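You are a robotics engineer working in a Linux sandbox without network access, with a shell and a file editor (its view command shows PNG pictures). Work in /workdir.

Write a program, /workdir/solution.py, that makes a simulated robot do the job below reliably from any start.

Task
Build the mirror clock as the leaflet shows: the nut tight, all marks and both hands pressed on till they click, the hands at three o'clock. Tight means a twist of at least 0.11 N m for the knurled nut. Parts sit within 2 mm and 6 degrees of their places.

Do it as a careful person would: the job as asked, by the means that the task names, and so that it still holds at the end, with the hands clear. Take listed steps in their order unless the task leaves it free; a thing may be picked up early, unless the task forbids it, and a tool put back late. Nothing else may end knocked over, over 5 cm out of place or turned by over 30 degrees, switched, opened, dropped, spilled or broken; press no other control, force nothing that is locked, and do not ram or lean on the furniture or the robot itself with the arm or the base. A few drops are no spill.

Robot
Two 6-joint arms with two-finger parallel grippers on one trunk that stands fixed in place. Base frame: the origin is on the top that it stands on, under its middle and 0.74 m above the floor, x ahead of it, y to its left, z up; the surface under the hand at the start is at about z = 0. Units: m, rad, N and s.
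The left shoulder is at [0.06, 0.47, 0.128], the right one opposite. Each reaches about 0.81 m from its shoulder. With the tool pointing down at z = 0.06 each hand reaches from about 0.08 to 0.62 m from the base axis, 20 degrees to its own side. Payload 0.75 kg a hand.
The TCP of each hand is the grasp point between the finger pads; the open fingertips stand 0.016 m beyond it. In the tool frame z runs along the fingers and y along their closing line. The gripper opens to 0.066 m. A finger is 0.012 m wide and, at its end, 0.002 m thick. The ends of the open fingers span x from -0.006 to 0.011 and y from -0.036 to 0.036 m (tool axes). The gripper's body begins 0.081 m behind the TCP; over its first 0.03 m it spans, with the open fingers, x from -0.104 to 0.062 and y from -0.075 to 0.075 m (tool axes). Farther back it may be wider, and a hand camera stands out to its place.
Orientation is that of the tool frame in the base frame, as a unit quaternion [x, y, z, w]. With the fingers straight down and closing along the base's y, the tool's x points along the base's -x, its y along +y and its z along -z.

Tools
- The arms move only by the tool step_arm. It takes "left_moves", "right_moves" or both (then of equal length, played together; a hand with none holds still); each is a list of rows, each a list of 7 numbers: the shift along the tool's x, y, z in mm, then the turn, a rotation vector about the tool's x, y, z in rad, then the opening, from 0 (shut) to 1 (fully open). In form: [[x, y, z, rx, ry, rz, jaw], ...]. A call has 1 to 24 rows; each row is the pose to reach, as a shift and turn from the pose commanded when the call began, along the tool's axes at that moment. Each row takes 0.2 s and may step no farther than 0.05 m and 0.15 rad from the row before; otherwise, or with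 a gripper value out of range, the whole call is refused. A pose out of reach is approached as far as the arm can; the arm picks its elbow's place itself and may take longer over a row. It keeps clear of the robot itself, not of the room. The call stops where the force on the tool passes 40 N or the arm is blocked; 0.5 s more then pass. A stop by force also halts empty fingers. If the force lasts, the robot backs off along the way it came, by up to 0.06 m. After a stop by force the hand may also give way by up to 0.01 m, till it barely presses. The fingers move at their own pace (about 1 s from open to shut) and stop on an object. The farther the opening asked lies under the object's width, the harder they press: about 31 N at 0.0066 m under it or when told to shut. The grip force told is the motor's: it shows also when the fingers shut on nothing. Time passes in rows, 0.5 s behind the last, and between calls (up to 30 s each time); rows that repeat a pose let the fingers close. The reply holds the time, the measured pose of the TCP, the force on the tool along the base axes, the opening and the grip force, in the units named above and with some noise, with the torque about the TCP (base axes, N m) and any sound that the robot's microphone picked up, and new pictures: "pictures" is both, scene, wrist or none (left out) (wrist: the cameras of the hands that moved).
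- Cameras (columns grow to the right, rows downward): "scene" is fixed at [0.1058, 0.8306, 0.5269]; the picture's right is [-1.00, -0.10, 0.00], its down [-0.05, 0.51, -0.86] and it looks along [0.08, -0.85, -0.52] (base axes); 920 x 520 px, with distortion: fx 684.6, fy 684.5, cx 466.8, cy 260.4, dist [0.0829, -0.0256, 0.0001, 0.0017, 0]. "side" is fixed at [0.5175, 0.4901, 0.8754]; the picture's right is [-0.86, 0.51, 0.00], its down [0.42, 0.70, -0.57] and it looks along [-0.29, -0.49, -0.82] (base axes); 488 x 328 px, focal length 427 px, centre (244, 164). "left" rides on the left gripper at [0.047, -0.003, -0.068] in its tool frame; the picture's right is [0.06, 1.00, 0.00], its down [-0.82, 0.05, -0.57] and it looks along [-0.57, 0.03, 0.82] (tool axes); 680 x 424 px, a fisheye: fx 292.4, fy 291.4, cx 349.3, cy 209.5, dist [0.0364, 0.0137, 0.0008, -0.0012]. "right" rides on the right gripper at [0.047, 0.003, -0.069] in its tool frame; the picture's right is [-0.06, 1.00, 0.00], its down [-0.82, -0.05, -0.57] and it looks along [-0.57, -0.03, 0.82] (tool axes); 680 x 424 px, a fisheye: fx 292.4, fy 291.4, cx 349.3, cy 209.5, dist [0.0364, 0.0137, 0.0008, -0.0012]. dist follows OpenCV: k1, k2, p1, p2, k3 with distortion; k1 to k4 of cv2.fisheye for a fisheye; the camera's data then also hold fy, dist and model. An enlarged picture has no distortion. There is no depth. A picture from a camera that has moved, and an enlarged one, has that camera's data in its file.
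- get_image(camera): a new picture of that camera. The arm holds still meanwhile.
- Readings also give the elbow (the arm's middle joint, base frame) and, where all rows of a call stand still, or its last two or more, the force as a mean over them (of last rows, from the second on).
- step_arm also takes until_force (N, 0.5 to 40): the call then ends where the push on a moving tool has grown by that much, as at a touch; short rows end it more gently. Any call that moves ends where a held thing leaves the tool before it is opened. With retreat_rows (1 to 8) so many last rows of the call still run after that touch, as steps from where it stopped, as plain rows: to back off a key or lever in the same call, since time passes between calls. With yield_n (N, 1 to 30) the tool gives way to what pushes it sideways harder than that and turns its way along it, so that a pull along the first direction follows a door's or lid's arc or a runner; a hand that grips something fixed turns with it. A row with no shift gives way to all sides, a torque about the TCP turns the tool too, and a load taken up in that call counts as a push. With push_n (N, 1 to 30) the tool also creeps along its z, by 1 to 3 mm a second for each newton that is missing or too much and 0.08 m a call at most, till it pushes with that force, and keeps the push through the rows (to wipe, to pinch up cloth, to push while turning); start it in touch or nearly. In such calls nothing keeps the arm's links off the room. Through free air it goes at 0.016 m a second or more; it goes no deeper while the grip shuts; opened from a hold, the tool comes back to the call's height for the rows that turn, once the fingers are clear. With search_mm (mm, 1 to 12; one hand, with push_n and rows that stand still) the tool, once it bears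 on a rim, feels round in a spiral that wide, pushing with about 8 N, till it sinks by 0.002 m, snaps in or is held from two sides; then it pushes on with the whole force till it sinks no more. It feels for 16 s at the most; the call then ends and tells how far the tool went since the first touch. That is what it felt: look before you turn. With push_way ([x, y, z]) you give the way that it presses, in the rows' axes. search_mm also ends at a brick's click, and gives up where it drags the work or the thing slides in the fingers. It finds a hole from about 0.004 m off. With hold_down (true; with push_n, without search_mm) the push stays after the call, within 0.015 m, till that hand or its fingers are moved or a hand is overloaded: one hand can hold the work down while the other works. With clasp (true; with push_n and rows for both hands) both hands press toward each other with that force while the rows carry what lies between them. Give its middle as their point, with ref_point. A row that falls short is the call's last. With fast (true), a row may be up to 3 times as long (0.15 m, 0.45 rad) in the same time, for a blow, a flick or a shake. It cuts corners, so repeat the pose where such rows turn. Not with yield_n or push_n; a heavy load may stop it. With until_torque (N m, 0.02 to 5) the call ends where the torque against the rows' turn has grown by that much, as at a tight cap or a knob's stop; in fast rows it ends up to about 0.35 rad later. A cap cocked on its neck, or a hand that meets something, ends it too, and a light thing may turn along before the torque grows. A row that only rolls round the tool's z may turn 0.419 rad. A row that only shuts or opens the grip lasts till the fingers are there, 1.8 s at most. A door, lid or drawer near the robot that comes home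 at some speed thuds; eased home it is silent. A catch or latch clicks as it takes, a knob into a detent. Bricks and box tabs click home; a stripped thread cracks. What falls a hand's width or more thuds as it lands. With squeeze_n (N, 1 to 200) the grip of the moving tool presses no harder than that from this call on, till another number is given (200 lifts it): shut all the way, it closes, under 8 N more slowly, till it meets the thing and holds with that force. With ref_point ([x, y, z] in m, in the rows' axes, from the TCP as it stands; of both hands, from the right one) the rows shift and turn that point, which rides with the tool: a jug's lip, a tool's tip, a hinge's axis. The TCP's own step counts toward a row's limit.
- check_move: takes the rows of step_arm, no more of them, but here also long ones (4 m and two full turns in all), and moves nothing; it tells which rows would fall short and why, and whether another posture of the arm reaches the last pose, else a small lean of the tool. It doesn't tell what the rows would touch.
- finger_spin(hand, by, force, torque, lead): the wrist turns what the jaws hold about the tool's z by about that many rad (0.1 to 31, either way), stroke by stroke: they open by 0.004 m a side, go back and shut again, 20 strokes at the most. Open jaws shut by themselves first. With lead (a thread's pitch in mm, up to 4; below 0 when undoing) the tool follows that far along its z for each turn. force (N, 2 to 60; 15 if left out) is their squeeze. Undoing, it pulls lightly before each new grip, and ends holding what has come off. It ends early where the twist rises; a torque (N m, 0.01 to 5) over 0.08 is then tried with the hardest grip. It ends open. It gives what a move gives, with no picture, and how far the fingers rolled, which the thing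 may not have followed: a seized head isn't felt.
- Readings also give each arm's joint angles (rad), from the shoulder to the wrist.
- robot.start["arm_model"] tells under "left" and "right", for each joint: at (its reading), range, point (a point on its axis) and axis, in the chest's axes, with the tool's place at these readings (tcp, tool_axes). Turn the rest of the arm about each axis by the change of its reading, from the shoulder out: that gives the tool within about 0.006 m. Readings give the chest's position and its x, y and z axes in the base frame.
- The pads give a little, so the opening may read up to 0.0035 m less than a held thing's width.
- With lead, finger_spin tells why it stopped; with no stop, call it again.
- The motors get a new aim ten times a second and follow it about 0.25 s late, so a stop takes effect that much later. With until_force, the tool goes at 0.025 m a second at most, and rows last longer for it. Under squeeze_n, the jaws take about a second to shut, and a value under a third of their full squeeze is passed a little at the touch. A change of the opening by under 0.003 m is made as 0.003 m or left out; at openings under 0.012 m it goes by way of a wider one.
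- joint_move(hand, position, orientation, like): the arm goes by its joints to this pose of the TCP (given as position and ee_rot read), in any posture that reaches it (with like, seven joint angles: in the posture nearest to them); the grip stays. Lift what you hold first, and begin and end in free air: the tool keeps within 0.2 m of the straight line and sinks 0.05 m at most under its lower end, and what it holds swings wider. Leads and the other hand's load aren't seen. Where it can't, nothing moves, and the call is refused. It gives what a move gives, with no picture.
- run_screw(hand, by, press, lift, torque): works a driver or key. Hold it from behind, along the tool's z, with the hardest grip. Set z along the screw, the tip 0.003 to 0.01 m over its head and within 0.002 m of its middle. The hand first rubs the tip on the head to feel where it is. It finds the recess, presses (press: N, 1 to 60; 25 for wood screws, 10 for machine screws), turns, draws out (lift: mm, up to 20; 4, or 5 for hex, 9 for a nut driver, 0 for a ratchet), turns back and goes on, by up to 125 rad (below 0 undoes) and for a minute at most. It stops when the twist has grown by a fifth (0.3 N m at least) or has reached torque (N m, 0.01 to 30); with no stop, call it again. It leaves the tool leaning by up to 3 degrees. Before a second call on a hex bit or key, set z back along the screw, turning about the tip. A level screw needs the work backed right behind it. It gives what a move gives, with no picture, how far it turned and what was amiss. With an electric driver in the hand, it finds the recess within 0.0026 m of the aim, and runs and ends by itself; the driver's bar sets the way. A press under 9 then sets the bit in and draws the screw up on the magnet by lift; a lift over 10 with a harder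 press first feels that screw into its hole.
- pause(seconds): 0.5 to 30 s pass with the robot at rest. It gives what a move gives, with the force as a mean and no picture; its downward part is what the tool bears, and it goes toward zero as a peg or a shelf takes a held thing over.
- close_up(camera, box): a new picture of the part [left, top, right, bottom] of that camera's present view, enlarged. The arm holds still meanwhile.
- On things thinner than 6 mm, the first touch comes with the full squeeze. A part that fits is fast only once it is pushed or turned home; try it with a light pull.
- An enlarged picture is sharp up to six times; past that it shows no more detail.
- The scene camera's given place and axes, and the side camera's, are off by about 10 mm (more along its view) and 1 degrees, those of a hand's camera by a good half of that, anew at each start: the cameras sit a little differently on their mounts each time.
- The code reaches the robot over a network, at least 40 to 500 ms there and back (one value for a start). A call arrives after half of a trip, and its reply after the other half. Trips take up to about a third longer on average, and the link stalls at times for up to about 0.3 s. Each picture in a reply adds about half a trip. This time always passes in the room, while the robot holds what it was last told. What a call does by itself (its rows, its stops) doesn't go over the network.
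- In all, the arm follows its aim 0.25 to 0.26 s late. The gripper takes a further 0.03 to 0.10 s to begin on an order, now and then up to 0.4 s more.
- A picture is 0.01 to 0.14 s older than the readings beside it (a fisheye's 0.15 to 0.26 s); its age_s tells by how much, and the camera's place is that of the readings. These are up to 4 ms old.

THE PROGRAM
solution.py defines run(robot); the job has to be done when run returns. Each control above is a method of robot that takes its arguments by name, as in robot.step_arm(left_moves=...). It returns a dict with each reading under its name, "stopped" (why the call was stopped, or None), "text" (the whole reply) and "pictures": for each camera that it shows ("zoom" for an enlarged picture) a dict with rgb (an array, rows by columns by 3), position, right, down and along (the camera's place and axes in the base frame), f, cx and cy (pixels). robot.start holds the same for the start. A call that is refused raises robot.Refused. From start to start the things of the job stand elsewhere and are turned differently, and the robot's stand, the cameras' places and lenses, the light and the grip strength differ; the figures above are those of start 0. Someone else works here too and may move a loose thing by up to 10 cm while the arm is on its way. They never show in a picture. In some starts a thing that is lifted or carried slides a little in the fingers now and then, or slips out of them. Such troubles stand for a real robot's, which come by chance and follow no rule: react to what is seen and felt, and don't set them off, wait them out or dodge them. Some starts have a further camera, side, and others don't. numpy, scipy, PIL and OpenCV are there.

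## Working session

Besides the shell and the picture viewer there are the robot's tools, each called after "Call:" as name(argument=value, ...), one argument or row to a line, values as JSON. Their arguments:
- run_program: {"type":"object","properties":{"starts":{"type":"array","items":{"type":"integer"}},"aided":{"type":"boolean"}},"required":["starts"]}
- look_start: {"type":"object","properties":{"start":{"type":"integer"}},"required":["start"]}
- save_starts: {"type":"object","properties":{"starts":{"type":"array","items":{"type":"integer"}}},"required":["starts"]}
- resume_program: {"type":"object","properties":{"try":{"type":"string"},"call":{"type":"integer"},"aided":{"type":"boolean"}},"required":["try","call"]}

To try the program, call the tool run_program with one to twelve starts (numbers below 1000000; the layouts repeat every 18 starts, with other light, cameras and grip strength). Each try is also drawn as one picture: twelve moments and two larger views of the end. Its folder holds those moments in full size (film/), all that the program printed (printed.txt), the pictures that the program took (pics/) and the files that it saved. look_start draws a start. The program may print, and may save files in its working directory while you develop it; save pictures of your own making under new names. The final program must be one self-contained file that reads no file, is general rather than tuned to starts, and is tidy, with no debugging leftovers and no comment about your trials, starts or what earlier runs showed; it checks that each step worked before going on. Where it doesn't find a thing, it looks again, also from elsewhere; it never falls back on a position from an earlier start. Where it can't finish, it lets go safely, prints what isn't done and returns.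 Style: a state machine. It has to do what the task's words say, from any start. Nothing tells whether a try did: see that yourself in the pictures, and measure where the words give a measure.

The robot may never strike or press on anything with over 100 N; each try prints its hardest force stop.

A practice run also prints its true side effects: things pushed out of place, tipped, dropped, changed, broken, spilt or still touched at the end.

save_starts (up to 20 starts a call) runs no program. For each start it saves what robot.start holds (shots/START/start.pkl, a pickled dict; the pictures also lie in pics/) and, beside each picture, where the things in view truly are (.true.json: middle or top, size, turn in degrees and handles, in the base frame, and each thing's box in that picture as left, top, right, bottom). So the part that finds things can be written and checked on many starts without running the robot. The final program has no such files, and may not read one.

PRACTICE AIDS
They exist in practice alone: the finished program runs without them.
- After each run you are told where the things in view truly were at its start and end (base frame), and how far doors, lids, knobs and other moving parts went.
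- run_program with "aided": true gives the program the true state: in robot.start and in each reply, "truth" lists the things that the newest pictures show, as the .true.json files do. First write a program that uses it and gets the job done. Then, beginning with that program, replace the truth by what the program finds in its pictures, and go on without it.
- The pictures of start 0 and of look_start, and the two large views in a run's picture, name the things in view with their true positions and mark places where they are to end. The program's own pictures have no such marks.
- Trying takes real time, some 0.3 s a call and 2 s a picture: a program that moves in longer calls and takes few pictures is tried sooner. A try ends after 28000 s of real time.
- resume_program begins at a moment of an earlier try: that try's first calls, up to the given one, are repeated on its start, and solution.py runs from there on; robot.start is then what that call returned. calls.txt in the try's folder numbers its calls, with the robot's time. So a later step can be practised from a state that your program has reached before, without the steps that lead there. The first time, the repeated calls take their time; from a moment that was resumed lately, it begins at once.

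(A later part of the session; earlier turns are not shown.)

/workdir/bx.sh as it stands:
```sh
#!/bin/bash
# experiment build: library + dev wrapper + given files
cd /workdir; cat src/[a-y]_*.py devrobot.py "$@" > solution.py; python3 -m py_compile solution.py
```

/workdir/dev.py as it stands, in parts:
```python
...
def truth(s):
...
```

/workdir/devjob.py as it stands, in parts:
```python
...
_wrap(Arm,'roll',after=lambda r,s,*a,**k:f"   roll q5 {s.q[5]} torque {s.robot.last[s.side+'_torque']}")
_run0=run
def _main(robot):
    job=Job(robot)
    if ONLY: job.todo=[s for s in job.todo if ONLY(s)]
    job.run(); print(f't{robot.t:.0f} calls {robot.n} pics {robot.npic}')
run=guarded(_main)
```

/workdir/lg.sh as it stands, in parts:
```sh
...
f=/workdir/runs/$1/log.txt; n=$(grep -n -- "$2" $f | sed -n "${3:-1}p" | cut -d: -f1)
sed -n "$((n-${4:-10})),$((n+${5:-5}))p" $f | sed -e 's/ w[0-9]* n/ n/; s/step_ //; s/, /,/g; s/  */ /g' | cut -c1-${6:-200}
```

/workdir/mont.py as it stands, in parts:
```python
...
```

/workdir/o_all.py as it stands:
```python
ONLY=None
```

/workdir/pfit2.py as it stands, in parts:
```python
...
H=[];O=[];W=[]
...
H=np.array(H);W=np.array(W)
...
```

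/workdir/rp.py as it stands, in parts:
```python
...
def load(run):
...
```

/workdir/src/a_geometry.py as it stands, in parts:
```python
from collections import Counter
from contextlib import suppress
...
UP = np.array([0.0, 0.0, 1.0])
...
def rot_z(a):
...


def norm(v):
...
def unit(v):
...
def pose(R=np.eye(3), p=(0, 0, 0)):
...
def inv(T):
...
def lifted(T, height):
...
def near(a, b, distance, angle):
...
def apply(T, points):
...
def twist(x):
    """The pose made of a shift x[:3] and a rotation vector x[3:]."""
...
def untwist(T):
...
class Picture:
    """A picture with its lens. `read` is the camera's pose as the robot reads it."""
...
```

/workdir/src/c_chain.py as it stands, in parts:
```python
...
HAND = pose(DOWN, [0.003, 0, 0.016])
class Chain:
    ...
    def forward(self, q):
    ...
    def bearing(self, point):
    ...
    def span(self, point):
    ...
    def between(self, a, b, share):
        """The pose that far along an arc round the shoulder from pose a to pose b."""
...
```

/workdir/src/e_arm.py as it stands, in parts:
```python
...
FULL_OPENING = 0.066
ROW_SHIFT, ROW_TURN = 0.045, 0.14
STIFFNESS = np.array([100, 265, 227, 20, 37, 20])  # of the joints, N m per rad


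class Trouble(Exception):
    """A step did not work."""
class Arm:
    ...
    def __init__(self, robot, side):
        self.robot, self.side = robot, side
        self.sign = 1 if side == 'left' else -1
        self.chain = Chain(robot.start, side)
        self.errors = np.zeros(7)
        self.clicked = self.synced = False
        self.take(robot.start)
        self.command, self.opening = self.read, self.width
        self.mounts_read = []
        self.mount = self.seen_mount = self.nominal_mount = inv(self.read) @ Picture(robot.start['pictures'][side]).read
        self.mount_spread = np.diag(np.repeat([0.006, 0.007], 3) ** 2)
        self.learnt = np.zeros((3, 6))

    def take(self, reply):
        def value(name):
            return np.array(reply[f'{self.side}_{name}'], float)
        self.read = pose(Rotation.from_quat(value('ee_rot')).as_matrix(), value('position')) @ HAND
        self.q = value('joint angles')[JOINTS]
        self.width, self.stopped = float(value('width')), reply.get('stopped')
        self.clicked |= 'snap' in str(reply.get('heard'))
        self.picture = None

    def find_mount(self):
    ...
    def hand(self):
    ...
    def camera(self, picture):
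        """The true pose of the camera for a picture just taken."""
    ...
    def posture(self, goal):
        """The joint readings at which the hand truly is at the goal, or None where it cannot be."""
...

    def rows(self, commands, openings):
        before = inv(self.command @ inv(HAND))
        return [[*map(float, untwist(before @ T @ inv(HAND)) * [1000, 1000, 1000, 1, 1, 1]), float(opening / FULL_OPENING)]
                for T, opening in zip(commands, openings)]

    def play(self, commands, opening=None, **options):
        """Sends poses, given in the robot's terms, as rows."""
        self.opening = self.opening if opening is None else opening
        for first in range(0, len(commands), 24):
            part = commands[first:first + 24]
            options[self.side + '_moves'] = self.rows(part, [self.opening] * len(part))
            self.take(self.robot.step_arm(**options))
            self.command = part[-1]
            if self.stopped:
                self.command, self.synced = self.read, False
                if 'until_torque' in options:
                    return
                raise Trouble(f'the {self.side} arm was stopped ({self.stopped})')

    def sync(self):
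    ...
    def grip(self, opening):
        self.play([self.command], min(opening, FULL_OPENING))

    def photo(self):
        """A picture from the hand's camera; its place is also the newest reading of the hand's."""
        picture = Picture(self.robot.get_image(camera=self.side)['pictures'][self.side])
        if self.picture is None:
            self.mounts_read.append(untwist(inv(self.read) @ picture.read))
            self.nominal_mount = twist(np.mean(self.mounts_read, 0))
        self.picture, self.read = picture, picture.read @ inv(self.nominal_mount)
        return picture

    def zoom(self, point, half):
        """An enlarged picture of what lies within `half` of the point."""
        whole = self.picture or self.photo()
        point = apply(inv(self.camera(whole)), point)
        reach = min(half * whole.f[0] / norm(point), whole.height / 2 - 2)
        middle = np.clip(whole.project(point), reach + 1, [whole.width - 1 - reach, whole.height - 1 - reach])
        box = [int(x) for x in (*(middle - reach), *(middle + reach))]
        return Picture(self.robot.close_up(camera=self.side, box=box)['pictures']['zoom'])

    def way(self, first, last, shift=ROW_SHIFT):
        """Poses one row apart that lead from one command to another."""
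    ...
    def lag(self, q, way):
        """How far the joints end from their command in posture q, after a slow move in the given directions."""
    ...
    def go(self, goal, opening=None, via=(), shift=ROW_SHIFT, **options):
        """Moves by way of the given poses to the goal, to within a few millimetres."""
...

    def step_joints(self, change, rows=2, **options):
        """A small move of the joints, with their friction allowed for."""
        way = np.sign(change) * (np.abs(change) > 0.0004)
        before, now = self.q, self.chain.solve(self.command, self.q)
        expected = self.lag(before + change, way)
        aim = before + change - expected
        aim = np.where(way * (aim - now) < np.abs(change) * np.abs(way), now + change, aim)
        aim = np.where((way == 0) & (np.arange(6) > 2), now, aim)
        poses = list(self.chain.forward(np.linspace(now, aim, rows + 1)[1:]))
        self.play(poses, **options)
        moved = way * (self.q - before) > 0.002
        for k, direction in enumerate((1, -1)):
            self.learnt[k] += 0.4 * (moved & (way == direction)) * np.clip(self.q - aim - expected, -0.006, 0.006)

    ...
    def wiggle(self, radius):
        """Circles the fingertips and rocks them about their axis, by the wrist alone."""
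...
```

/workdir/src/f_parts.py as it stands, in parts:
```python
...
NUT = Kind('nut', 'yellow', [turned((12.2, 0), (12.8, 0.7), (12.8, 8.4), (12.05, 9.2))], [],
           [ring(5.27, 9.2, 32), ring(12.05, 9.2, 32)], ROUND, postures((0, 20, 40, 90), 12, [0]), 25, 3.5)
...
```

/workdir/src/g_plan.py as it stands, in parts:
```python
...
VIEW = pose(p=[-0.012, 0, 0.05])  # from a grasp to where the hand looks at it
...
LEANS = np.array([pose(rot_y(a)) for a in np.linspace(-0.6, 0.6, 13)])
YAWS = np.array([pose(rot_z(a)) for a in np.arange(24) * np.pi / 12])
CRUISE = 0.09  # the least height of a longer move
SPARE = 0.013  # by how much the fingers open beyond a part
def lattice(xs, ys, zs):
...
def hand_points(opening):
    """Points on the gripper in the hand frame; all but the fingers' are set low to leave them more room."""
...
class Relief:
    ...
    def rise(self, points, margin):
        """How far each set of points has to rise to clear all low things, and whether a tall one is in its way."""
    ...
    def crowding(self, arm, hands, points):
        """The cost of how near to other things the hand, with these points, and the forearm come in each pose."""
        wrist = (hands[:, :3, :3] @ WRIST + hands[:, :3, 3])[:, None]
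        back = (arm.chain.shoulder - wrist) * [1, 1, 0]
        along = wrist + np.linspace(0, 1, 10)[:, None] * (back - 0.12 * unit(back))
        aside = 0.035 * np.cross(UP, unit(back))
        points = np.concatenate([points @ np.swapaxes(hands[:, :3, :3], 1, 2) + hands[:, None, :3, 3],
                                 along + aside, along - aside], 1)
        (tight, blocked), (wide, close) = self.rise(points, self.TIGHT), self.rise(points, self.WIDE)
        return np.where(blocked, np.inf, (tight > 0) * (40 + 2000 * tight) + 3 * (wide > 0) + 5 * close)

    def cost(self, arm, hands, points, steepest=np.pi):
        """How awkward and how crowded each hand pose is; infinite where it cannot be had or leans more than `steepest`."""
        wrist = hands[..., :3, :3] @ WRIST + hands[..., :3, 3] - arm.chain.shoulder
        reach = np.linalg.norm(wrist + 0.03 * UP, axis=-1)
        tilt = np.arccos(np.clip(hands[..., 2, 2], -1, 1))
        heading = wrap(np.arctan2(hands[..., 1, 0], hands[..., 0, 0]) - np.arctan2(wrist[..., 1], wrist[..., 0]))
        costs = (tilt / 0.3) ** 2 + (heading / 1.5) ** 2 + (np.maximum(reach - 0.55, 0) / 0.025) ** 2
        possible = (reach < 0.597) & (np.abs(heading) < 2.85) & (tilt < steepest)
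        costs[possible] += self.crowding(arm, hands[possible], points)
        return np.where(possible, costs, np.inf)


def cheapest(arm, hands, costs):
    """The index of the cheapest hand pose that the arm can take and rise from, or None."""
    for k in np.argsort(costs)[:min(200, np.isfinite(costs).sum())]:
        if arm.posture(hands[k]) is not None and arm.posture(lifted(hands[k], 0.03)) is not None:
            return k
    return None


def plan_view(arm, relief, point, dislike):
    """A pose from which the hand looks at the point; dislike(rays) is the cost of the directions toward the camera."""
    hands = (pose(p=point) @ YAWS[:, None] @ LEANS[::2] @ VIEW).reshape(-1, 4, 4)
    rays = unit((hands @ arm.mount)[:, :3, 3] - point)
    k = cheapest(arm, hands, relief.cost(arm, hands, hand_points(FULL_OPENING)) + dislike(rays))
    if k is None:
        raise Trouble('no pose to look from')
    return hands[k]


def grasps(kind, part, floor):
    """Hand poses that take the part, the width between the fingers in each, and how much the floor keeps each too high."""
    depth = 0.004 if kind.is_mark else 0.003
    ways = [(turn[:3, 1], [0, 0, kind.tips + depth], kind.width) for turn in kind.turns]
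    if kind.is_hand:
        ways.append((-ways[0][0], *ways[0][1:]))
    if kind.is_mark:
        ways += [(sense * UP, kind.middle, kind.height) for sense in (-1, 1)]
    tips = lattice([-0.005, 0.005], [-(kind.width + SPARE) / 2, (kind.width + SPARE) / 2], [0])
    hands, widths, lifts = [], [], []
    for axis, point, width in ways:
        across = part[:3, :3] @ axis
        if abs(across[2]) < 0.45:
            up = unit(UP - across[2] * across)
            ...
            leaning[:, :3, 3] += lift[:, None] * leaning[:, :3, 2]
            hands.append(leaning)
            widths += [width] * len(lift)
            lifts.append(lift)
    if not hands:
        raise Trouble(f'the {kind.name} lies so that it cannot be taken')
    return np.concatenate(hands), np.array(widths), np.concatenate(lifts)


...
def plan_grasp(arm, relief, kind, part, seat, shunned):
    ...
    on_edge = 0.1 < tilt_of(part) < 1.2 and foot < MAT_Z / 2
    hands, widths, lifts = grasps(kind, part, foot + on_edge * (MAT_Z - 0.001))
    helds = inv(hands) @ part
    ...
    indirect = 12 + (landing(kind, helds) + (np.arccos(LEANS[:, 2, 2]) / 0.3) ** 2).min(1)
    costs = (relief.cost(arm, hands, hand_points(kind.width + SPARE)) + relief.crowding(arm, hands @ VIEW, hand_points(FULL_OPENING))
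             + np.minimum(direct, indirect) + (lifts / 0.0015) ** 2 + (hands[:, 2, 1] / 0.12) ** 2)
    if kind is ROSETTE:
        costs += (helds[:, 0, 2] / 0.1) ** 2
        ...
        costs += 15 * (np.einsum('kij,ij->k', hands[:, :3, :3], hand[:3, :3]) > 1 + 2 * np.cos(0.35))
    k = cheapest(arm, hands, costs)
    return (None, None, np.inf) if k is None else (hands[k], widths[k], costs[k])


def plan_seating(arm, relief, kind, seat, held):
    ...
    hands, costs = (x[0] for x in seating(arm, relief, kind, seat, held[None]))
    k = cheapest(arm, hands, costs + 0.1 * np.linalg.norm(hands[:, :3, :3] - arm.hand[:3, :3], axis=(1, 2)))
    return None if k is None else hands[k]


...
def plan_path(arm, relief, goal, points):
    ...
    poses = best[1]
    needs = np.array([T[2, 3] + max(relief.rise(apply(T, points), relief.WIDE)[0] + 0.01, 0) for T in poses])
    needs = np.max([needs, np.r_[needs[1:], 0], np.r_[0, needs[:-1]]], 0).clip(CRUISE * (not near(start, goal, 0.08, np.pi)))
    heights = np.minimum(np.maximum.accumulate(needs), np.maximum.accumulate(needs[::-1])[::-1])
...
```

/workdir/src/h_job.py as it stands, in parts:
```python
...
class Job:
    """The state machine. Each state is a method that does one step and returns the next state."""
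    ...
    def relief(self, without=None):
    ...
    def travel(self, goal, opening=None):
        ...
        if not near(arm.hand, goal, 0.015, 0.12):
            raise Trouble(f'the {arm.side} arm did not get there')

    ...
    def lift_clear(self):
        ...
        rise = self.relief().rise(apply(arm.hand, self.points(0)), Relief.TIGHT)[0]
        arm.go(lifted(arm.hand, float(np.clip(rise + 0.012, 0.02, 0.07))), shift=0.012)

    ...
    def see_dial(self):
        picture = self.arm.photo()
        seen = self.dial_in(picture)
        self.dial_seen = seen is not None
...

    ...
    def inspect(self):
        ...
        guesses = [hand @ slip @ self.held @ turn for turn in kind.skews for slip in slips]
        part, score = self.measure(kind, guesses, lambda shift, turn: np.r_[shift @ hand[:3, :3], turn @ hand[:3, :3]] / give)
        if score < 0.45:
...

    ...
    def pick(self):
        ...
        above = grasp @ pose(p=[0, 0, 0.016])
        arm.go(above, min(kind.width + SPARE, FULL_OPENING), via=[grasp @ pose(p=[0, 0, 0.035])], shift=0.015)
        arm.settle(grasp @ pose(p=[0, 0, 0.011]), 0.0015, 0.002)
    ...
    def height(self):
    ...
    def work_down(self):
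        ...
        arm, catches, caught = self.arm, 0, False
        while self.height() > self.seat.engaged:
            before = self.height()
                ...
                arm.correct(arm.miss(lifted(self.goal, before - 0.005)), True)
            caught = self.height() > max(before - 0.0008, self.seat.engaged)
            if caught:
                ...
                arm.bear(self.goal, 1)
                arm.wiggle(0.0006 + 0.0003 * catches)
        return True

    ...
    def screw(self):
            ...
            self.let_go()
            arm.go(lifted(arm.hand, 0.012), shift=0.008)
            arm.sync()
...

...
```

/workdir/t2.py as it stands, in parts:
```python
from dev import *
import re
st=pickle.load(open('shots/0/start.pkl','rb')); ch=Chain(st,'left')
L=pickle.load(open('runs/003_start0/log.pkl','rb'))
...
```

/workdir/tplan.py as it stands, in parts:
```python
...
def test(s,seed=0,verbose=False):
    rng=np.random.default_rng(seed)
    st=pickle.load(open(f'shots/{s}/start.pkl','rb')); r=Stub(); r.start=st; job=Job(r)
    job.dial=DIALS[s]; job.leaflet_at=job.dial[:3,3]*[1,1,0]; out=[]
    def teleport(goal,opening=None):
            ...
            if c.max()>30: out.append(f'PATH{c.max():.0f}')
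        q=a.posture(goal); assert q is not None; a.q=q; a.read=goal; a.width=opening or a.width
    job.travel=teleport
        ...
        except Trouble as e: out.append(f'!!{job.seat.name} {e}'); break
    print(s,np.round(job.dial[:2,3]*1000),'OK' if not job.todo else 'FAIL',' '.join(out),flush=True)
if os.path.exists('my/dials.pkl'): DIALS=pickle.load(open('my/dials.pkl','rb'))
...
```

```bash
cd /workdir && python3 - <<'E'
from dev import *
for s in range(18):
    o=[]
    for t in truth(s):
        m=t['centre']; sp=np.hypot(m[0]-.06,abs(m[1])-.47); po=np.hypot(m[0],m[1])
        if sp<.2 or po<.15 or t['tilt']>3: o.append(f"{t['name'].split()[0]}{np.round(np.array(m)*1000).astype(int).tolist()} {'SP' if sp<.2 else 'sp'}{sp*1000:.0f} {'PO%d'%(po*1000) if po<.15 else ''} y{t['yaw']:.0f} t{t['tilt']}")
    print(s,len(truth(s)),' | '.join(o))
E
grep -v '^  \[' runs/013_start29/log.txt | grep -n -i "177,\|17[0-9]\.[0-9], -46" | head; grep -v '^  \[' runs/013_start29/log.txt | grep "^==\|^!!\|recognise\|grasp" | head -70 | cut -c1-190
```

```text
0 16 green[157, -161, 11] sp324  y-91 t90 | green[287, -365, 11] sp250  y-179 t90 | red[158, 359, 8] SP148  y-61 t0 | yellow[165, -278, 12] sp219  y-74 t29
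1 16 centre[285, 342, 11] sp259  y59 t13 | green[67, 326, 12] SP144  y-46 t35
2 16 green[-7, 322, 8] SP162  y106 t0 | red[37, 97, 8] sp374 PO103 y-117 t0 | yellow[106, -338, 11] SP140  y-86 t90 | yellow[115, 223, 12] sp253  y101 t29
3 16 red[52, 108, 8] sp362 PO119 y30 t0 | yellow[205, -360, 12] SP182  y115 t28
4 16 red[57, 71, 8] sp399 PO91 y-61 t0 | red[154, -277, 10] sp215  y100 t90 | red[277, 288, 13] sp283  y74 t27 | yellow[202, -351, 16] SP185  y-22 t0
5 16 centre[352, 383, 12] sp305  y-26 t17 | green[166, 358, 12] SP154  y-150 t29 | knurled[320, -308, 9] sp306  y164 t25 | red[164, 210, 11] sp280  y-48 t27 | yellow[121, 293, 8] SP187  y-74 t0
6 16 green[186, 342, 8] SP180  y118 t0 | yellow[41, 123, 8] sp348 PO129 y36 t0 | yellow[203, -372, 16] SP173  y21 t0
7 16 centre[324, 349, 10] sp290  y21 t11 | red[120, -261, 14] sp217  y96 t38 | yellow[15, 129, 8] sp344 PO129 y120 t0 | yellow[129, -359, 12] SP131  y-100 t31
8 16 green[156, 375, 11] SP135  y-87 t90 | red[163, -151, 12] sp335  y29 t32 | yellow[165, -303, 12] SP197  y156 t28
9 16 green[195, 421, 8] SP144  y166 t0
10 16 green[136, 291, 16] SP194  y-76 t0 | red[64, 115, 8] sp355 PO131 y-113 t0 | yellow[126, -317, 16] SP167  y-103 t0
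11 16 green[232, -467, 11] SP172  y177 t90 | knurled[334, -453, 11] sp275  y-72 t37 | red[164, 95, 12] sp389  y-160 t42 | yellow[177, -465, 11] SP117  y-173 t90
12 16 green[150, 329, 16] SP167  y48 t0 | red[78, -273, 16] SP198  y-139 t0 | yellow[127, -332, 16] SP153  y-167 t0
13 16 red[167, -277, 13] sp221  y5 t28
14 16 green[203, 444, 8] SP145  y9 t0 | yellow[162, -266, 11] sp228  y90 t90
15 16 green[170, 317, 16] SP188  y-91 t0
16 16 red[41, 124, 8] sp347 PO130 y72 t0 | red[185, 351, 10] SP173  y3 t90 | yellow[145, -291, 16] SP198  y123 t0
17 16 green[165, 325, 16] SP179  y94 t0 | yellow[137, -319, 16] SP169  y-121 t0
307:== look r yellow mark at 5 t437 call342 w1481 at [170.9, -467.8, 14.0]
== calibrate l  t0 call0 w0
== survey l  t40 call23 w136
== choose r  t60 call36 w200
  no grasp
  grasp r c0.2 [208.6, -340.0, 14.0] t0.0 y0.0 head-0.72 w0.02 held [0.0, 0.0, -8.0] t0.0 y0.0
== look r red mark at 3 t60 call36 w200 at [208.6, -340.0, 14.0]
recognise red mark s0.90 [210.1, -342.1, 7.5] t0.1 y56.6
== pick r red mark at 3 t63 call39 w214
  grasp r c0.0 [210.1, -342.1, 15.5] t0.0 y56.6 head0.28 w0.02 held [0.0, 0.0, -8.0] t0.1 y0.0
== carry r red mark at 3 t69 call44 w235
== insert r red mark at 3 t72 call47 w250
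!! insert Trouble('the part does not go in')
== recover r red mark at 3 t100 call65 w362
== carry r red mark at 3 t101 call66 w366
== insert r red mark at 3 t102 call69 w373
== check r red mark at 3 t133 call90 w496
== choose r red mark at 3 t133 call90 w496
  no grasp
  grasp r c0.2 [342.8, -278.6, 14.0] t0.0 y0.0 head-0.60 w0.02 held [0.0, 0.0, -8.0] t0.0 y0.0
== look r red mark at 12 t133 call90 w496 at [342.8, -278.6, 14.0]
recognise red mark s0.92 [343.6, -276.3, 9.7] t0.1 y38.7
== pick r red mark at 12 t134 call93 w505
  grasp r c0.0 [343.6, -276.4, 17.7] t0.1 y38.7 head0.08 w0.02 held [0.0, 0.0, -8.0] t0.0 y-0.0
== carry r red mark at 12 t142 call99 w520
== insert r red mark at 12 t144 call102 w530
!! insert Trouble('the part does not go in')
== recover r red mark at 12 t173 call120 w659
== carry r red mark at 12 t174 call121 w665
== insert r red mark at 12 t175 call124 w671
== check r red mark at 12 t190 call137 w713
== choose r red mark at 12 t190 call137 w713
  grasp l c1.1 [159.7, 91.2, 14.0] t5.7 y0.0 head1.31 w0.02 held [-1.2, 0.0, -7.9] t5.7 y0.0
  grasp r c0.8 [159.3, 91.6, 14.0] t5.7 y90.0 head0.17 w0.02 held [-1.2, 0.0, -7.9] t5.7 y-90.0
== look l red mark at 9 t194 call138 w721 at [159.3, 91.2, 14.0]
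recognise red mark s0.84 [166.5, 89.2, 5.2] t43.4 y56.9
== pick l red mark at 9 t198 call141 w736
  grasp l c4.9 [160.9, 92.8, 10.2] t22.9 y-33.1 head0.73 w0.02 held [4.2, 0.0, -7.2] t20.5 y90.0
  grasp l c4.8 [160.2, 94.4, 12.0] t22.9 y-33.5 head0.73 w0.02 held [4.2, 0.0, -7.3] t20.3 y90.0
== carry l red mark at 9 t210 call152 w778
== insert l red mark at 9 t217 call158 w801
== check l red mark at 9 t230 call169 w847
== choose l red mark at 9 t230 call169 w847
  grasp l c2.9 [269.2, 178.0, 14.2] t17.2 y-90.0 head-0.62 w0.02 held [-3.5, 0.0, -7.5] t17.2 y90.0
  grasp r c20.1 [269.2, 181.4, 14.7] t34.4 y90.0 head0.31 w0.02 held [-6.8, 0.0, -5.9] t34.4 y-90.0
== look l red mark at 6 t230 call169 w847 at [269.2, 179.1, 14.0]
recognise red mark s0.87 [268.9, 177.7, 9.0] t0.4 y18.0
== pick l red mark at 6 t235 call172 w859
  grasp l c2.8 [269.2, 176.5, 17.2] t17.2 y-72.0 head-0.31 w0.02 held [-3.5, 0.0, -7.5] t17.1 y90.0
  grasp l c2.7 [269.4, 176.6, 17.8] t17.2 y-72.1 head-0.31 w0.02 held [-3.7, -0.0, -7.4] t17.8 y90.0
== carry l red mark at 6 t244 call181 w883
== insert l red mark at 6 t250 call187 w908
== press l red mark at 6 t262 call198 w943
== check l red mark at 6 t273 call208 w980
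== choose l red mark at 6 t273 call208 w980
  grasp l c0.5 [112.8, 108.5, 14.0] t5.7 y-80.0 head0.03 w0.022 held [-1.2, 0.0, -7.9] t5.7 y80.0
  grasp r c1.0 [112.8, 109.7, 14.1] t11.5 y80.0 head-0.08 w0.022 held [-2.4, 0.0, -7.8] t11.5 y-80.0
== look l yellow mark at 7 t273 call208 w980 at [112.7, 108.9, 14.0]
recognise yellow mark s0.98 [112.9, 107.1, 0.5] t0.1 y0.3
== pick l yellow mark at 7 t276 call211 w992
  grasp l c0.4 [112.9, 106.7, 8.5] t5.7 y-79.7 head0.04 w0.022 held [-1.2, -0.0, -7.9] t5.8 y80.0
== carry l yellow mark at 7 t284 call217 w1009
== insert l yellow mark at 7 t287 call220 w1021
!! insert Trouble('the part does not go in')
== recover l yellow mark at 7 t317 call239 w1129
== carry l yellow mark at 7 t318 call240 w1134
== insert l yellow mark at 7 t319 call243 w1140
== press l yellow mark at 7 t332 call255 w1184
== check l yellow mark at 7 t342 call264 w1214
== choose l yellow mark at 7 t342 call264 w1214
  grasp l c4.3 [270.6, 54.1, 14.3] t22.9 y-60.0 head0.05 w0.022 held [-4.7, 0.0, -7.1] t22.9 y60.0
```

```bash
cd /workdir && for r in 18 19 20 23 26 29 31 32 34; do echo "--- $r"; n=$(grep -n "out of reach\|blocked\|!!" runs/013_start$r/log.txt | grep -v "does not go in" | head -1 | cut -d: -f1); sed -n "$((n-4)),$((n+1))p" runs/013_start$r/log.txt | sed -e 's/ w[0-9]* n/ n/; s/step_ //; s/, /,/g; s/  */ /g; s/out of reach,approached as far as the arm can//' | cut -c1-260; done
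```

```text
--- 18
 [1 joint l t1 n0] {'like': [0.913,0.326,0.0,1.115,0.0,1.723,0.906]} [332.4 117.3 232. ] F [-1.1,0.8,-0.9] w 0.0661 0.0 
 [2 get_image pic1]
 [3 joint r t3 n0] {'like': [0.906,0.283,0.0,1.18,0.002,1.702,0.897]} [ 327.7 -128.1 232.3] F [-1.5,-0.3,-2.2] w 0.0661 0.1 
 [4 get_image pic2]
!! calibrate Refused('1.0015151515151515 is not a number from 0 to 1')
== recover l t3 call5 w15
--- 19
 [325 close_up pic68]
recognise green mark s0.89 [80.0,324.5,6.9] t35.2 y3.5
== pick l green mark at 8 t428 call325 w1424
 grasp l c6.2 [74.3,324.7,12.9] t17.5 y174.1 head-1.77 w0.022 held [-3.7,0.0,-7.5] t17.9 y-170.0
 [326 l t430 n15] [ 71.3 339.2 79.5] F [0.8,4.7,-2.9] w 0.0659 0.1 ["left hand : row 4 (row 4: the arm would meet the robot's body; short by 0.001 m and 0.07 rad)"]
!! pick Trouble('the left arm did not get there')
--- 20
dial [260.8,-16.4,37.6] t0.2 y-1.3
 [123 close_up pic36]
measure red mark s0.82 [357.4,-19.8,43.3] t0.4 y-46.3 guess-off [-0.5,-0.1,-0.2,-0.6,3.8,7.3]
held [-1.1,0.5,-6.5] t6.2 y-90.3
!! carry Trouble('the part does not come to rest over its seat')
== recover r red mark at 12 t159 call123 w608
--- 23
== carry r yellow mark at 1 t264 call177 w850
seating [389.7,-4.7,38.5] t11.6 y65.3
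 [178 r t268 n17] [395.5 -1.5 75. ] F [1.0,0.9,2.8] w 0.0202 33.1 
 [179 get_image pic37]
!! carry Trouble('the dial is not in sight')
== recover r yellow mark at 1 t268 call179 w864
--- 26
 [1 joint l t1 n0] {'like': [0.525,-0.021,0.0,1.578,0.0,1.604,0.522]} [362.2 294.6 233.7] F [-2.2,0.6,-2.1] w 0.0661 0.0 
 [2 get_image pic1]
 [3 joint r t2 n0] {'like': [0.949,0.522,0.0,0.806,0.002,1.838,0.939]} [343.1 -73.9 231.1] F [-6.5,-9.2,-7.1] w 0.0661 0.1 
 [4 get_image pic2]
!! calibrate Refused('1.0015151515151515 is not a number from 0 to 1')
== recover l t2 call5 w10
--- 29
glance g1[224,-467] g1[206,-271] y2[383,-361] y2[323,-454] y2[171,-466] things 11
 [345 close_up pic74]
recognise yellow mark s0.86 [171.2,-457.4,12.2] t90.4 y-97.4
 [346 r t447 n24] [ 233.2 -384.3 90.4] F [6.0,4.8,1.1] w 0.0654 0.1 
 [347 r t448 n4] [ 205.5 -414.5 81.7] F [5.0,4.1,0.6] w 0.0654 0.1 ["right hand : row 3 (row 3: the arm would meet the robot's body; short by 0.023 m and 0.052 rad)"]
!! look Trouble('the right arm did not get there')
--- 31
 [21 get_image pic9]
 [22 l t50 n11] [245.9 1.1 124.2] F [-5.9,14.1,-3.7] w 0.066 0.1 
 [23 get_image pic10]
cal max 19.4 views [5,5] dial [309.5,-62.4,35.9] t0.0 y-0.6 [12.4,-22.5,-9.2,14.4,-19.9,64.2,4.8] [-10.1,-2.5,0.6,1.4,16.5,-21.9,3.6]
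!! calibrate Trouble('the views of the dial are too few or do not agree')
== recover l t50 call23 w156
--- 32
 settled off [0.4,0.0,-0.1,15.7,-14.9,-2.6]
 [41 r t65 n2] [ 218.9 -192.1 32.3] F [-3.7,-4.7,2.0] w 0.0329 0.1 
 settled off [-0.5,0.7,0.6,7.2,-3.9,-0.3]
 [42 r t66 n1] [ 219.6 -192.2 31.7] F [-2.9,-5.5,1.4] w 0.0 25.3 
!! pick Trouble('the fingers did not close on the part')
== recover r red mark at 3 t66 call42 w212
--- 34
 [197 close_up pic44]
recognise red mark s0.86 [192.4,341.8,10.0] t90.9 y91.4
== pick l red mark at 6 t270 call197 w1005
 grasp l c28.0 [192.1,351.9,6.3] t28.7 y91.9 head2.33 w0.02 held [-10.6,0.0,-1.6] t62.2 y-0.0
 [198 l t273 n11] [191.6 368.3 80.7] F [6.4,-4.5,7.3] w 0.0655 0.0 ["left hand : row 11 (row 11: the arm would meet the robot's body; short by 0.003 m and 0.0 rad)"]
 [199 get_image pic45]
```

```bash
cd /workdir && python3 - <<'E'
import re
def sub(f,a,b):
    s=open(f).read(); assert s.count(a)==1,(f,a,s.count(a)); open(f,'w').write(s.replace(a,b))
A='src/e_arm.py'; G='src/g_plan.py'; H='src/h_job.py'
sub('src/a_geometry.py','from collections import Counter','import re\nfrom collections import Counter')
sub(A,"""        self.command, self.opening = self.read, self.width
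""","""        self.command, self.opening = self.read, min(self.width, FULL_OPENING)
""")
sub(A,"""        self.clicked |= 'snap' in str(reply.get('heard'))
""","""        self.clicked |= 'snap' in str(reply.get('heard'))
        self.fell_short = 'out of reach' in reply.get('text', '')
""")
sub(A,"""    def rows(self, commands, openings):
        before = inv(self.command @ inv(HAND))
        return [[*map(float, untwist(before @ T @ inv(HAND)) * [1000, 1000, 1000, 1, 1, 1]), float(opening / FULL_OPENING)]
                for T, opening in zip(commands, openings)]

    def play(self, commands, opening=None, **options):
        \"\"\"Sends poses, given in the robot's terms, as rows.\"\"\"
        self.opening = self.opening if opening is None else opening
        for first in range(0, len(commands), 24):
            part = commands[first:first + 24]
            options[self.side + '_moves'] = self.rows(part, [self.opening] * len(part))
            self.take(self.robot.step_arm(**options))
            self.command = part[-1]
            if self.stopped:
                self.command, self.synced = self.read, False
                if 'until_torque' in options:
                    return
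                raise Trouble(f'the {self.side} arm was stopped ({self.stopped})')
""","""    def can_take(self, goals, opening):
        \"\"\"Whether the hand can come down from above through these poses. Near its own body, the robot is asked.\"\"\"
        postures = [self.posture(T) for T in (lifted(goals[0], 0.03), *goals)]
        if any(q is None for q in postures):
            return False
        if not self.near_body(goals[-1]):
            return True
        last = [self.chain.forward(q - self.lag(q, np.zeros(6))) for q in postures]
        first = [self.chain.between(self.command, lifted(last[0], 0.1), share) for share in np.linspace(0.2, 1, 5)]
        short = self.robot.check_move(**self.moves(first + last, opening)).get(f'{self.side} hand would fall short', '')
        return all(int(row) <= len(first) for row in re.findall(r'\\d+', str(short).split('(')[0]))

    def near_body(self, hand):
        return self.chain.span(hand[:3, 3]) < 0.26 or norm(hand[:2, 3]) < 0.15

    def moves(self, commands, opening):
        before = inv(self.command @ inv(HAND))
        return {self.side + '_moves': [[*map(float, untwist(before @ T @ inv(HAND)) * [1000, 1000, 1000, 1, 1, 1]),
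                                        float(min(opening / FULL_OPENING, 1))] for T in commands]}

    def play(self, commands, opening=None, **options):
        \"\"\"Sends poses, given in the robot's terms, as rows.\"\"\"
        self.opening = self.opening if opening is None else opening
        for first in range(0, len(commands), 24):
            part = commands[first:first + 24]
            self.take(self.robot.step_arm(**self.moves(part, self.opening), **options))
            self.command = part[-1]
            self.synced &= not (self.stopped or self.fell_short)
            if self.stopped or (self.fell_short and not near(self.read, self.command, 0.015, 0.06)):
                self.command = self.read
                if self.stopped and 'until_torque' in options:
                    return
                raise Trouble(f'the {self.side} arm was stopped ({self.stopped or "out of reach"})')
""")
sub(A,"self.command, self.opening = self.read, min(self.width, FULL_OPENING)","self.command, self.opening = self.read, self.width")
sub(A,"self.play([self.command], min(opening, FULL_OPENING))","self.play([self.command], opening)")
sub(A,"""        \"\"\"A picture from the hand's camera; its place is also the newest reading of the hand's.\"\"\"
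        picture = Picture(self.robot.get_image(camera=self.side)['pictures'][self.side])
        if self.picture is None:
            self.mounts_read.append(untwist(inv(self.read) @ picture.read))
            self.nominal_mount = twist(np.mean(self.mounts_read, 0))
        self.picture, self.read = picture, picture.read @ inv(self.nominal_mount)
        return picture
""","""        \"\"\"A picture from the hand's camera. As that lags, the arm rests first. Its place is the hand's finest reading.\"\"\"
        if self.picture is None:
            self.take(self.robot.pause(seconds=0.5))
            self.picture = Picture(self.robot.get_image(camera=self.side)['pictures'][self.side])
            self.mounts_read.append(untwist(inv(self.read) @ self.picture.read))
            self.nominal_mount = twist(np.mean(self.mounts_read, 0))
            self.read = self.picture.read @ inv(self.nominal_mount)
        return self.picture
""")
sub(A,"whole = self.picture or self.photo()","whole = self.photo()")
sub(A,"""    def step_joints(self""","""    def rise(self, height, shift):
        goal = lifted(self.hand, height)
        if self.posture(goal) is None:
            self.play(self.way(self.command, lifted(self.command, height), shift))
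        else:
            self.go(goal, shift=shift)

    def step_joints(self""")
sub(H,"arm.go(lifted(arm.hand, float(np.clip(rise + 0.012, 0.02, 0.07))), shift=0.012)","arm.rise(float(np.clip(rise + 0.012, 0.02, 0.07)), 0.012)")
sub(H,"arm.go(lifted(arm.hand, 0.012), shift=0.008)","arm.rise(0.012, 0.008)")
sub(H,"""            raise Trouble(f'the {arm.side} arm did not get there')""","""            arm.command, arm.synced = arm.read, False
            raise Trouble(f'the {arm.side} arm did not get there')""")
sub(H,"while self.height() > self.seat.engaged:","while self.height() > self.seat.engaged and not arm.clicked:")
sub(H,"caught = self.height() > max(before - 0.0008, self.seat.engaged)","caught = self.height() > max(before - 0.0008, self.seat.engaged) and not arm.clicked")
sub(H,"""                arm.wiggle(0.0006 + 0.0003 * catches)
""","""                if not arm.clicked:
                    arm.wiggle(0.0006 + 0.0003 * catches)
""")
# guard
sub(G,"""        return np.where(blocked, np.inf, (tight > 0) * (40 + 2000 * tight) + 3 * (wide > 0) + 5 * close)
""","""        return np.where(blocked, np.inf, (tight > 0) * (40 + 2000 * tight) + 3 * (wide > 0) + 5 * close)
""")
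sub(G,"""        costs[possible] += self.crowding(arm, hands[possible], points)
        return np.where(possible, costs, np.inf)


def cheapest(arm, hands, costs):
    \"\"\"The index of the cheapest hand pose that the arm can take and rise from, or None.\"\"\"
    for k in np.argsort(costs)[:min(200, np.isfinite(costs).sum())]:
        if arm.posture(hands[k]) is not None and arm.posture(lifted(hands[k], 0.03)) is not None:
            return k
    return None
""","""        costs[possible] += self.crowding(arm, hands[possible], points) + cramping(arm, hands[possible], points)
        return np.where(possible, costs, np.inf)


def cramping(arm, hands, points):
    \"\"\"The cost of how near the hand, with these points, comes to the room that the robot keeps round the arm's foot.\"\"\"
    points = points @ np.swapaxes(hands[:, :3, :3], 1, 2) + hands[:, None, :3, 3]
    room = np.interp(points[..., 2], [0, 0.13, 0.16], [0.1, 0.088, 0.05])
    depth = (room - np.linalg.norm(points[..., :2] - arm.chain.shoulder[:2], axis=-1)).max(-1, initial=-1)
    return np.where(depth < 0.015, (np.maximum(depth + 0.02, 0) / 0.006) ** 2, np.inf)


def cheapest(arm, hands, costs, opening, approach=()):
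    \"\"\"The index of the cheapest hand pose that the arm can take, by way of the approach's poses from it; or None.\"\"\"
    for k in np.argsort(costs)[:min(60, np.isfinite(costs).sum())]:
        if arm.can_take([*(hands[k] @ T for T in approach), hands[k]], opening):
            return k
    return None
""")
sub(G,"""    hands = (pose(p=point) @ YAWS[:, None] @ LEANS[::2] @ VIEW).reshape(-1, 4, 4)
    rays = unit((hands @ arm.mount)[:, :3, 3] - point)
    k = cheapest(arm, hands, relief.cost(arm, hands, hand_points(FULL_OPENING)) + dislike(rays))
""","""    hands = (pose(p=point) @ YAWS[:, None] @ LEANS[::2] @ VIEW).reshape(-1, 4, 4)
    hands, extra = np.r_[hands, hands @ pose(p=[-0.012, 0, 0.05])], np.repeat([0, 8], len(hands))
    rays = unit((hands @ arm.mount)[:, :3, 3] - point)
    k = cheapest(arm, hands, relief.cost(arm, hands, hand_points(FULL_OPENING)) + dislike(rays) + extra, FULL_OPENING)
""")
sub(G,"""def grasps(kind, part, floor):
    \"\"\"Hand poses that take the part, the width between the fingers in each, and how much the floor keeps each too high.\"\"\"
    depth = 0.004 if kind.is_mark else 0.003
    ways = [(turn[:3, 1], [0, 0, kind.tips + depth], kind.width) for turn in kind.turns]
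    if kind.is_hand:
        ways.append((-ways[0][0], *ways[0][1:]))
    if kind.is_mark:
        ways += [(sense * UP, kind.middle, kind.height) for sense in (-1, 1)]
    tips = lattice([-0.005, 0.005], [-(kind.width + SPARE) / 2, (kind.width + SPARE) / 2], [0])
    hands, widths, lifts = [], [], []
    for axis, point, width in ways:
""","""def grasps(arm, kind, part, floor):
    \"\"\"Hand poses that take the part, the width between the fingers in each, and the cost of how poorly each holds it.\"\"\"
    depth = 0.004 if kind.is_mark else 0.003
    ways = [(turn[:3, 1], [0, 0, kind.tips + depth], kind.width, 0) for turn in kind.turns]
    if kind.is_hand:
        ways.append((-ways[0][0], *ways[0][1:]))
    if kind.is_mark:
        ways += [(sense * UP, kind.middle, kind.height, 0) for sense in (-1, 1)]
    if kind.is_mark or kind is NUT:  # close by the arm's foot, there may be only one way to get at it
        outward, aside = rot_z(arm.chain.bearing(part[:3, 3])).T[:2] @ part[:3, :3]
        ways.append((aside, kind.middle + 0.003 * outward, np.ptp(kind.corners @ aside), 30))
    tips = lattice([-0.005, 0.005], [-(kind.width + SPARE) / 2, (kind.width + SPARE) / 2], [0])
    hands, widths, costs = [], [], []
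    for axis, point, width, cost in ways:
""")
sub(G,"""            lifts.append(lift)
""","""            costs.append(cost + (lift / 0.0015) ** 2 + (across[2] / 0.12) ** 2)
""")
sub(G,"np.array(widths), np.concatenate(lifts)","np.array(widths), np.concatenate(costs)")
sub(G,"hands, widths, lifts = grasps(kind, part,","hands, widths, costs = grasps(arm, kind, part,")
sub(G,"""    costs = (relief.cost(arm, hands, hand_points(kind.width + SPARE)) + relief.crowding(arm, hands @ VIEW, hand_points(FULL_OPENING))
             + np.minimum(direct, indirect) + (lifts / 0.0015) ** 2 + (hands[:, 2, 1] / 0.12) ** 2)
""","""    costs += (relief.cost(arm, hands, hand_points(kind.width + SPARE)) + np.minimum(direct, indirect)
              + relief.crowding(arm, hands @ VIEW, hand_points(FULL_OPENING)))
""")
sub(G,"""    k = cheapest(arm, hands, costs)
""","""    k = cheapest(arm, hands, costs, kind.width + SPARE, [VIEW])
""")
sub(G,"axis=(1, 2)))\n    return None if k is None else hands[k]","axis=(1, 2)), arm.width)\n    return None if k is None else hands[k]")
sub(G,"axis=(1, 2)))\n    if k is None:","axis=(1, 2)), arm.width)\n    if k is None:")
sub(G,"CRUISE = 0.09  # the least height of a longer move","CRUISE, OVER_BODY = 0.09, 0.14  # the least height of a longer move, and of any move near the robot's body")
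sub(G,"""    needs = np.array([T[2, 3] + max(relief.rise(apply(T, points), relief.WIDE)[0] + 0.01, 0) for T in poses])
""","""    needs = np.array([max(T[2, 3] + max(relief.rise(apply(T, points), relief.WIDE)[0] + 0.01, 0), OVER_BODY * arm.near_body(T))
                      for T in poses])
""")
sub(H,"arm.go(above, min(kind.width + SPARE, FULL_OPENING), via","arm.go(above, self.grip_width + SPARE, via")
E
grep -n "near_body" src/*.py; grep -n "dials.pkl" -r tplan.py | head -2; python3 -c "
import pickle;D=pickle.load(open('my/dials.pkl','rb'));print({k:v[:2,3].round(3).tolist() for k,v in D.items()})"
```

```text
src/e_arm.py:80:        if not self.near_body(goals[-1]):
src/e_arm.py:87:    def near_body(self, hand):
src/g_plan.py:206:    needs = np.array([max(T[2, 3] + max(relief.rise(apply(T, points), relief.WIDE)[0] + 0.01, 0), OVER_BODY * arm.near_body(T))
46:if os.path.exists('my/dials.pkl'): DIALS=pickle.load(open('my/dials.pkl','rb'))
48:    DIALS={s:dial_of(pickle.load(open(f'shots/{s}/start.pkl','rb'))) for s in range(18)}; pickle.dump(DIALS,open('my/dials.pkl','wb'))
{0: [0.297, -0.007], 1: [0.204, -0.006], 2: [0.254, -0.014], 3: [0.244, -0.013], 4: [0.319, -0.065], 5: [0.331, 0.035], 6: [0.303, -0.06], 7: [0.257, -0.0], 8: [0.298, 0.041], 9: [0.31, 0.038], 10: [0.266, -0.004], 11: [0.307, -0.106], 12: [0.196, -0.011], 13: [0.301, -0.051], 14: [0.32, 0.038], 15: [0.263, -0.019], 16: [0.255, 0.003], 17: [0.261, -0.009]}
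```

```bash
cd /workdir && cat > ed.py <<'E'
def sub(f,a,b):
    s=open(f).read(); assert s.count(a)==1,(f,a,s.count(a)); open(f,'w').write(s.replace(a,b))
A='src/e_arm.py'; G='src/g_plan.py'; H='src/h_job.py'; F='src/f_parts.py'; C='src/d_calibration.py'; B='src/b_dial.py'
E
python3 - <<'E'
from ed import *
sub(A,"""        if not self.near_body(goals[-1]):
""","""        if self.chain.span(goals[-1][:3, 3]) > NEAR_FOOT and norm(goals[-1][:2, 3]) > NEAR_TRUNK:
""")
sub(A,"""    def near_body(self, hand):
        return self.chain.span(hand[:3, 3]) < 0.26 or norm(hand[:2, 3]) < 0.15

""","")
sub(A,"ROW_SHIFT, ROW_TURN = 0.045, 0.14\n","ROW_SHIFT, ROW_TURN = 0.045, 0.14\nNEAR_FOOT, NEAR_TRUNK = 0.245, 0.15  # within these, the robot may hold the hand off the arm's foot or the trunk\n")
sub(G,"""    needs = np.array([max(T[2, 3] + max(relief.rise(apply(T, points), relief.WIDE)[0] + 0.01, 0), OVER_BODY * arm.near_body(T))
                      for T in poses])
""","""    needs = np.array([max(T[2, 3] + max(relief.rise(apply(T, points), relief.WIDE)[0] + 0.01, 0),
                          OVER_FOOT * (chain.span(T[:3, 3]) < NEAR_FOOT)) for T in poses])
""")
sub(G,"CRUISE, OVER_BODY = 0.09, 0.14  # the least height of a longer move, and of any move near the robot's body","CRUISE, OVER_FOOT = 0.09, 0.14  # the least height of a longer move, and of any move near the arm's foot")
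sub(H,"""            arm.photo()
            part, score""","""            part, score""")
sub('tplan.py',"job=Job(r)\n","""job=Job(r); r.n=0
    def cm(**kw):
        r.n+=1; (k,rows),=kw.items(); a=[a for a in job.arms if k.startswith(a.side)][0]; bad=[]
        for i,row in enumerate(rows):
            T=a.command@inv(HAND)@twist(np.array(row[:6])/[1000,1000,1000,1,1,1])@HAND
            if cramping(a,T[None],hand_points(row[6]*.066))[0]>(0.022/0.006)**2: bad.append(str(i+1))
        return {f'{a.side} hand would fall short':'row '+', '.join(bad)+' (row 1: x 0.02)'} if bad else {}
    r.check_move=cm
""")
sub('tplan.py',"a.read=goal;","a.read=a.command=goal;")
sub('tplan.py',"'OK' if not job.todo else 'FAIL',","'OK' if not job.todo else 'FAIL',r.n,")
E
cat > pfit4.py <<'E'
from pfit2 import *
class Ch: shoulder=np.zeros(3)
class Ar: chain=Ch
P=hand_points(0.035)
X=P@np.swapaxes(H[:,:3,:3],1,2)+H[:,None,:3,3]
dep=(np.interp(X[...,2],[0,.13,.16],[.1,.088,.05])-np.linalg.norm(X[...,:2],axis=-1)).max(-1)*1000
for nm,k in(('low',z<0.04),('low out',(z<0.04)&(out>0.15)),('low in',(z<0.04)&(out<-0.15)),('mid',(z>0.04)&(z<.1)),('hi',z>.1)):
    print(nm,k.sum(),np.percentile(dep[k],[0,5,25,50,75,95,100]).round(0), 'max span',s[k].max())
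E
python3 pfit4.py; python3 tplan.py
```

```text
679 [(10, 114), (11, 102), (12, 82), (13, 68), (19, 46), (14, 45), (15, 42), (17, 36), (20, 28), (16, 27), (9, 24), (18, 21), (21, 18), (22, 13), (8, 6), (7, 3), (6, 2), (5, 1), (2, 1)]
low 384 [-26. -11.  -5.   1.  10.  28.  51.] max span 0.256
low out 34 [-25. -22. -12.  -3.  12.  21.  29.] max span 0.165
low in 33 [-26. -15. -11.  -6.   3.  15.  23.] max span 0.256
mid 186 [-31. -14.   4.  15.  28.  43.  62.] max span 0.17800000000000002
hi 109 [17. 26. 35. 39. 43. 47. 49.] max span 0.12999999999999998
0 [297.  -7.] OK 7 l:r9:4t23 r:g2:23>down21 r:g4:23>down21
1 [204.  -6.] OK 20 l:g10:37>down21
2 [254. -14.] OK 14 l:r6:7t23 r:y1:50>down101
3 [244. -13.] OK 18 l:r6:3t17 r:y1:4t21
4 [319. -65.] OK 13 l:r9:4t15 l:r6:10t23 r:r12:25>down33 l:y11:2t17 l:ho:7t17
5 [331.  35.] OK 9 l:r12:11t21 l:g10:19>down17 r:nu:6t19
6 [303. -60.] OK 13 
7 [257.  -0.] OK 17 r:r12:4t21 r:y1:30>down31 r:mi:7t17
8 [298.  41.] OK 13 r:r3:9t17 r:y1:3t16 l:g10:46>down90
9 [310.  38.] OK 12 l:g10:4t23 r:mi:9t11
10 [266.  -4.] OK 17 
11 [ 307. -106.] OK 12 l:r6:12t23 r:y1:55>down90 r:g2:42>down90 l:ro:12>down11 r:nu:5t20 r:ho:8t11
12 [196. -11.] OK 24 r:y1:2t17
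13 [301. -51.] OK 6 
14 [320.  38.] OK 9 r:y1:23>down27 l:g10:4t23
15 [263. -19.] OK 12 
16 [255.   3.] OK 16 l:r9:28>down21
17 [261.  -9.] OK 15 
5.324137449264526
```

```bash
cd /workdir && python3 - <<'E'
from ed import *
sub(G,"[0, 0.13, 0.16], [0.1, 0.088, 0.05]","[0, 0.115, 0.145], [0.1, 0.088, 0.05]")
sub(G,"depth < 0.015,","depth < 0.028,")
sub('devjob.py',"_run0=run\n","""_run0=run
_print=print
def print(*a,file=None,**k):
    if file is None and str(a[0]).startswith(('Not done','The clock','t','Traceback')) or file is None and 'Error' in str(a[0]): _print(*[str(x)[:600] for x in a])
    _print(*a,file=_LOG)
""")
E
python3 tplan.py | cut -c1-150 && ./bx.sh devjob.py o_all.py
```

```text
0 [297.  -7.] OK 7 l:r9:4t23 r:g2:23>down21 r:g4:23>down21
1 [204.  -6.] OK 20 l:g10:37>down21
2 [254. -14.] OK 14 l:r6:7t23 r:y1:50>down101
3 [244. -13.] OK 18 l:r6:3t17 r:y1:4t21
4 [319. -65.] OK 13 l:r9:4t15 l:r6:10t23 r:r12:25>down33 l:y11:2t17 l:ho:7t17
5 [331.  35.] OK 9 l:r12:11t21 l:g10:19>down17 r:nu:6t19
6 [303. -60.] OK 13 
7 [257.  -0.] OK 17 r:r12:4t21 r:y1:30>down31 r:mi:7t17
8 [298.  41.] OK 13 r:r3:9t17 r:y1:3t16 l:g10:45>down90
9 [310.  38.] OK 12 l:g10:4t23 r:mi:9t11
10 [266.  -4.] OK 17 
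11 [ 307. -106.] OK 12 l:r6:12t23 r:y1:54>down90 r:g2:42>down90 l:ro:12>down11 r:nu:5t20 r:ho:8t11
12 [196. -11.] OK 24 r:y1:2t17
13 [301. -51.] OK 6 
14 [320.  38.] OK 9 r:y1:23>down27 l:g10:4t23
15 [263. -19.] OK 12 
16 [255.   3.] OK 16 l:r9:28>down21
17 [261.  -9.] OK 15 
5.570944309234619
```

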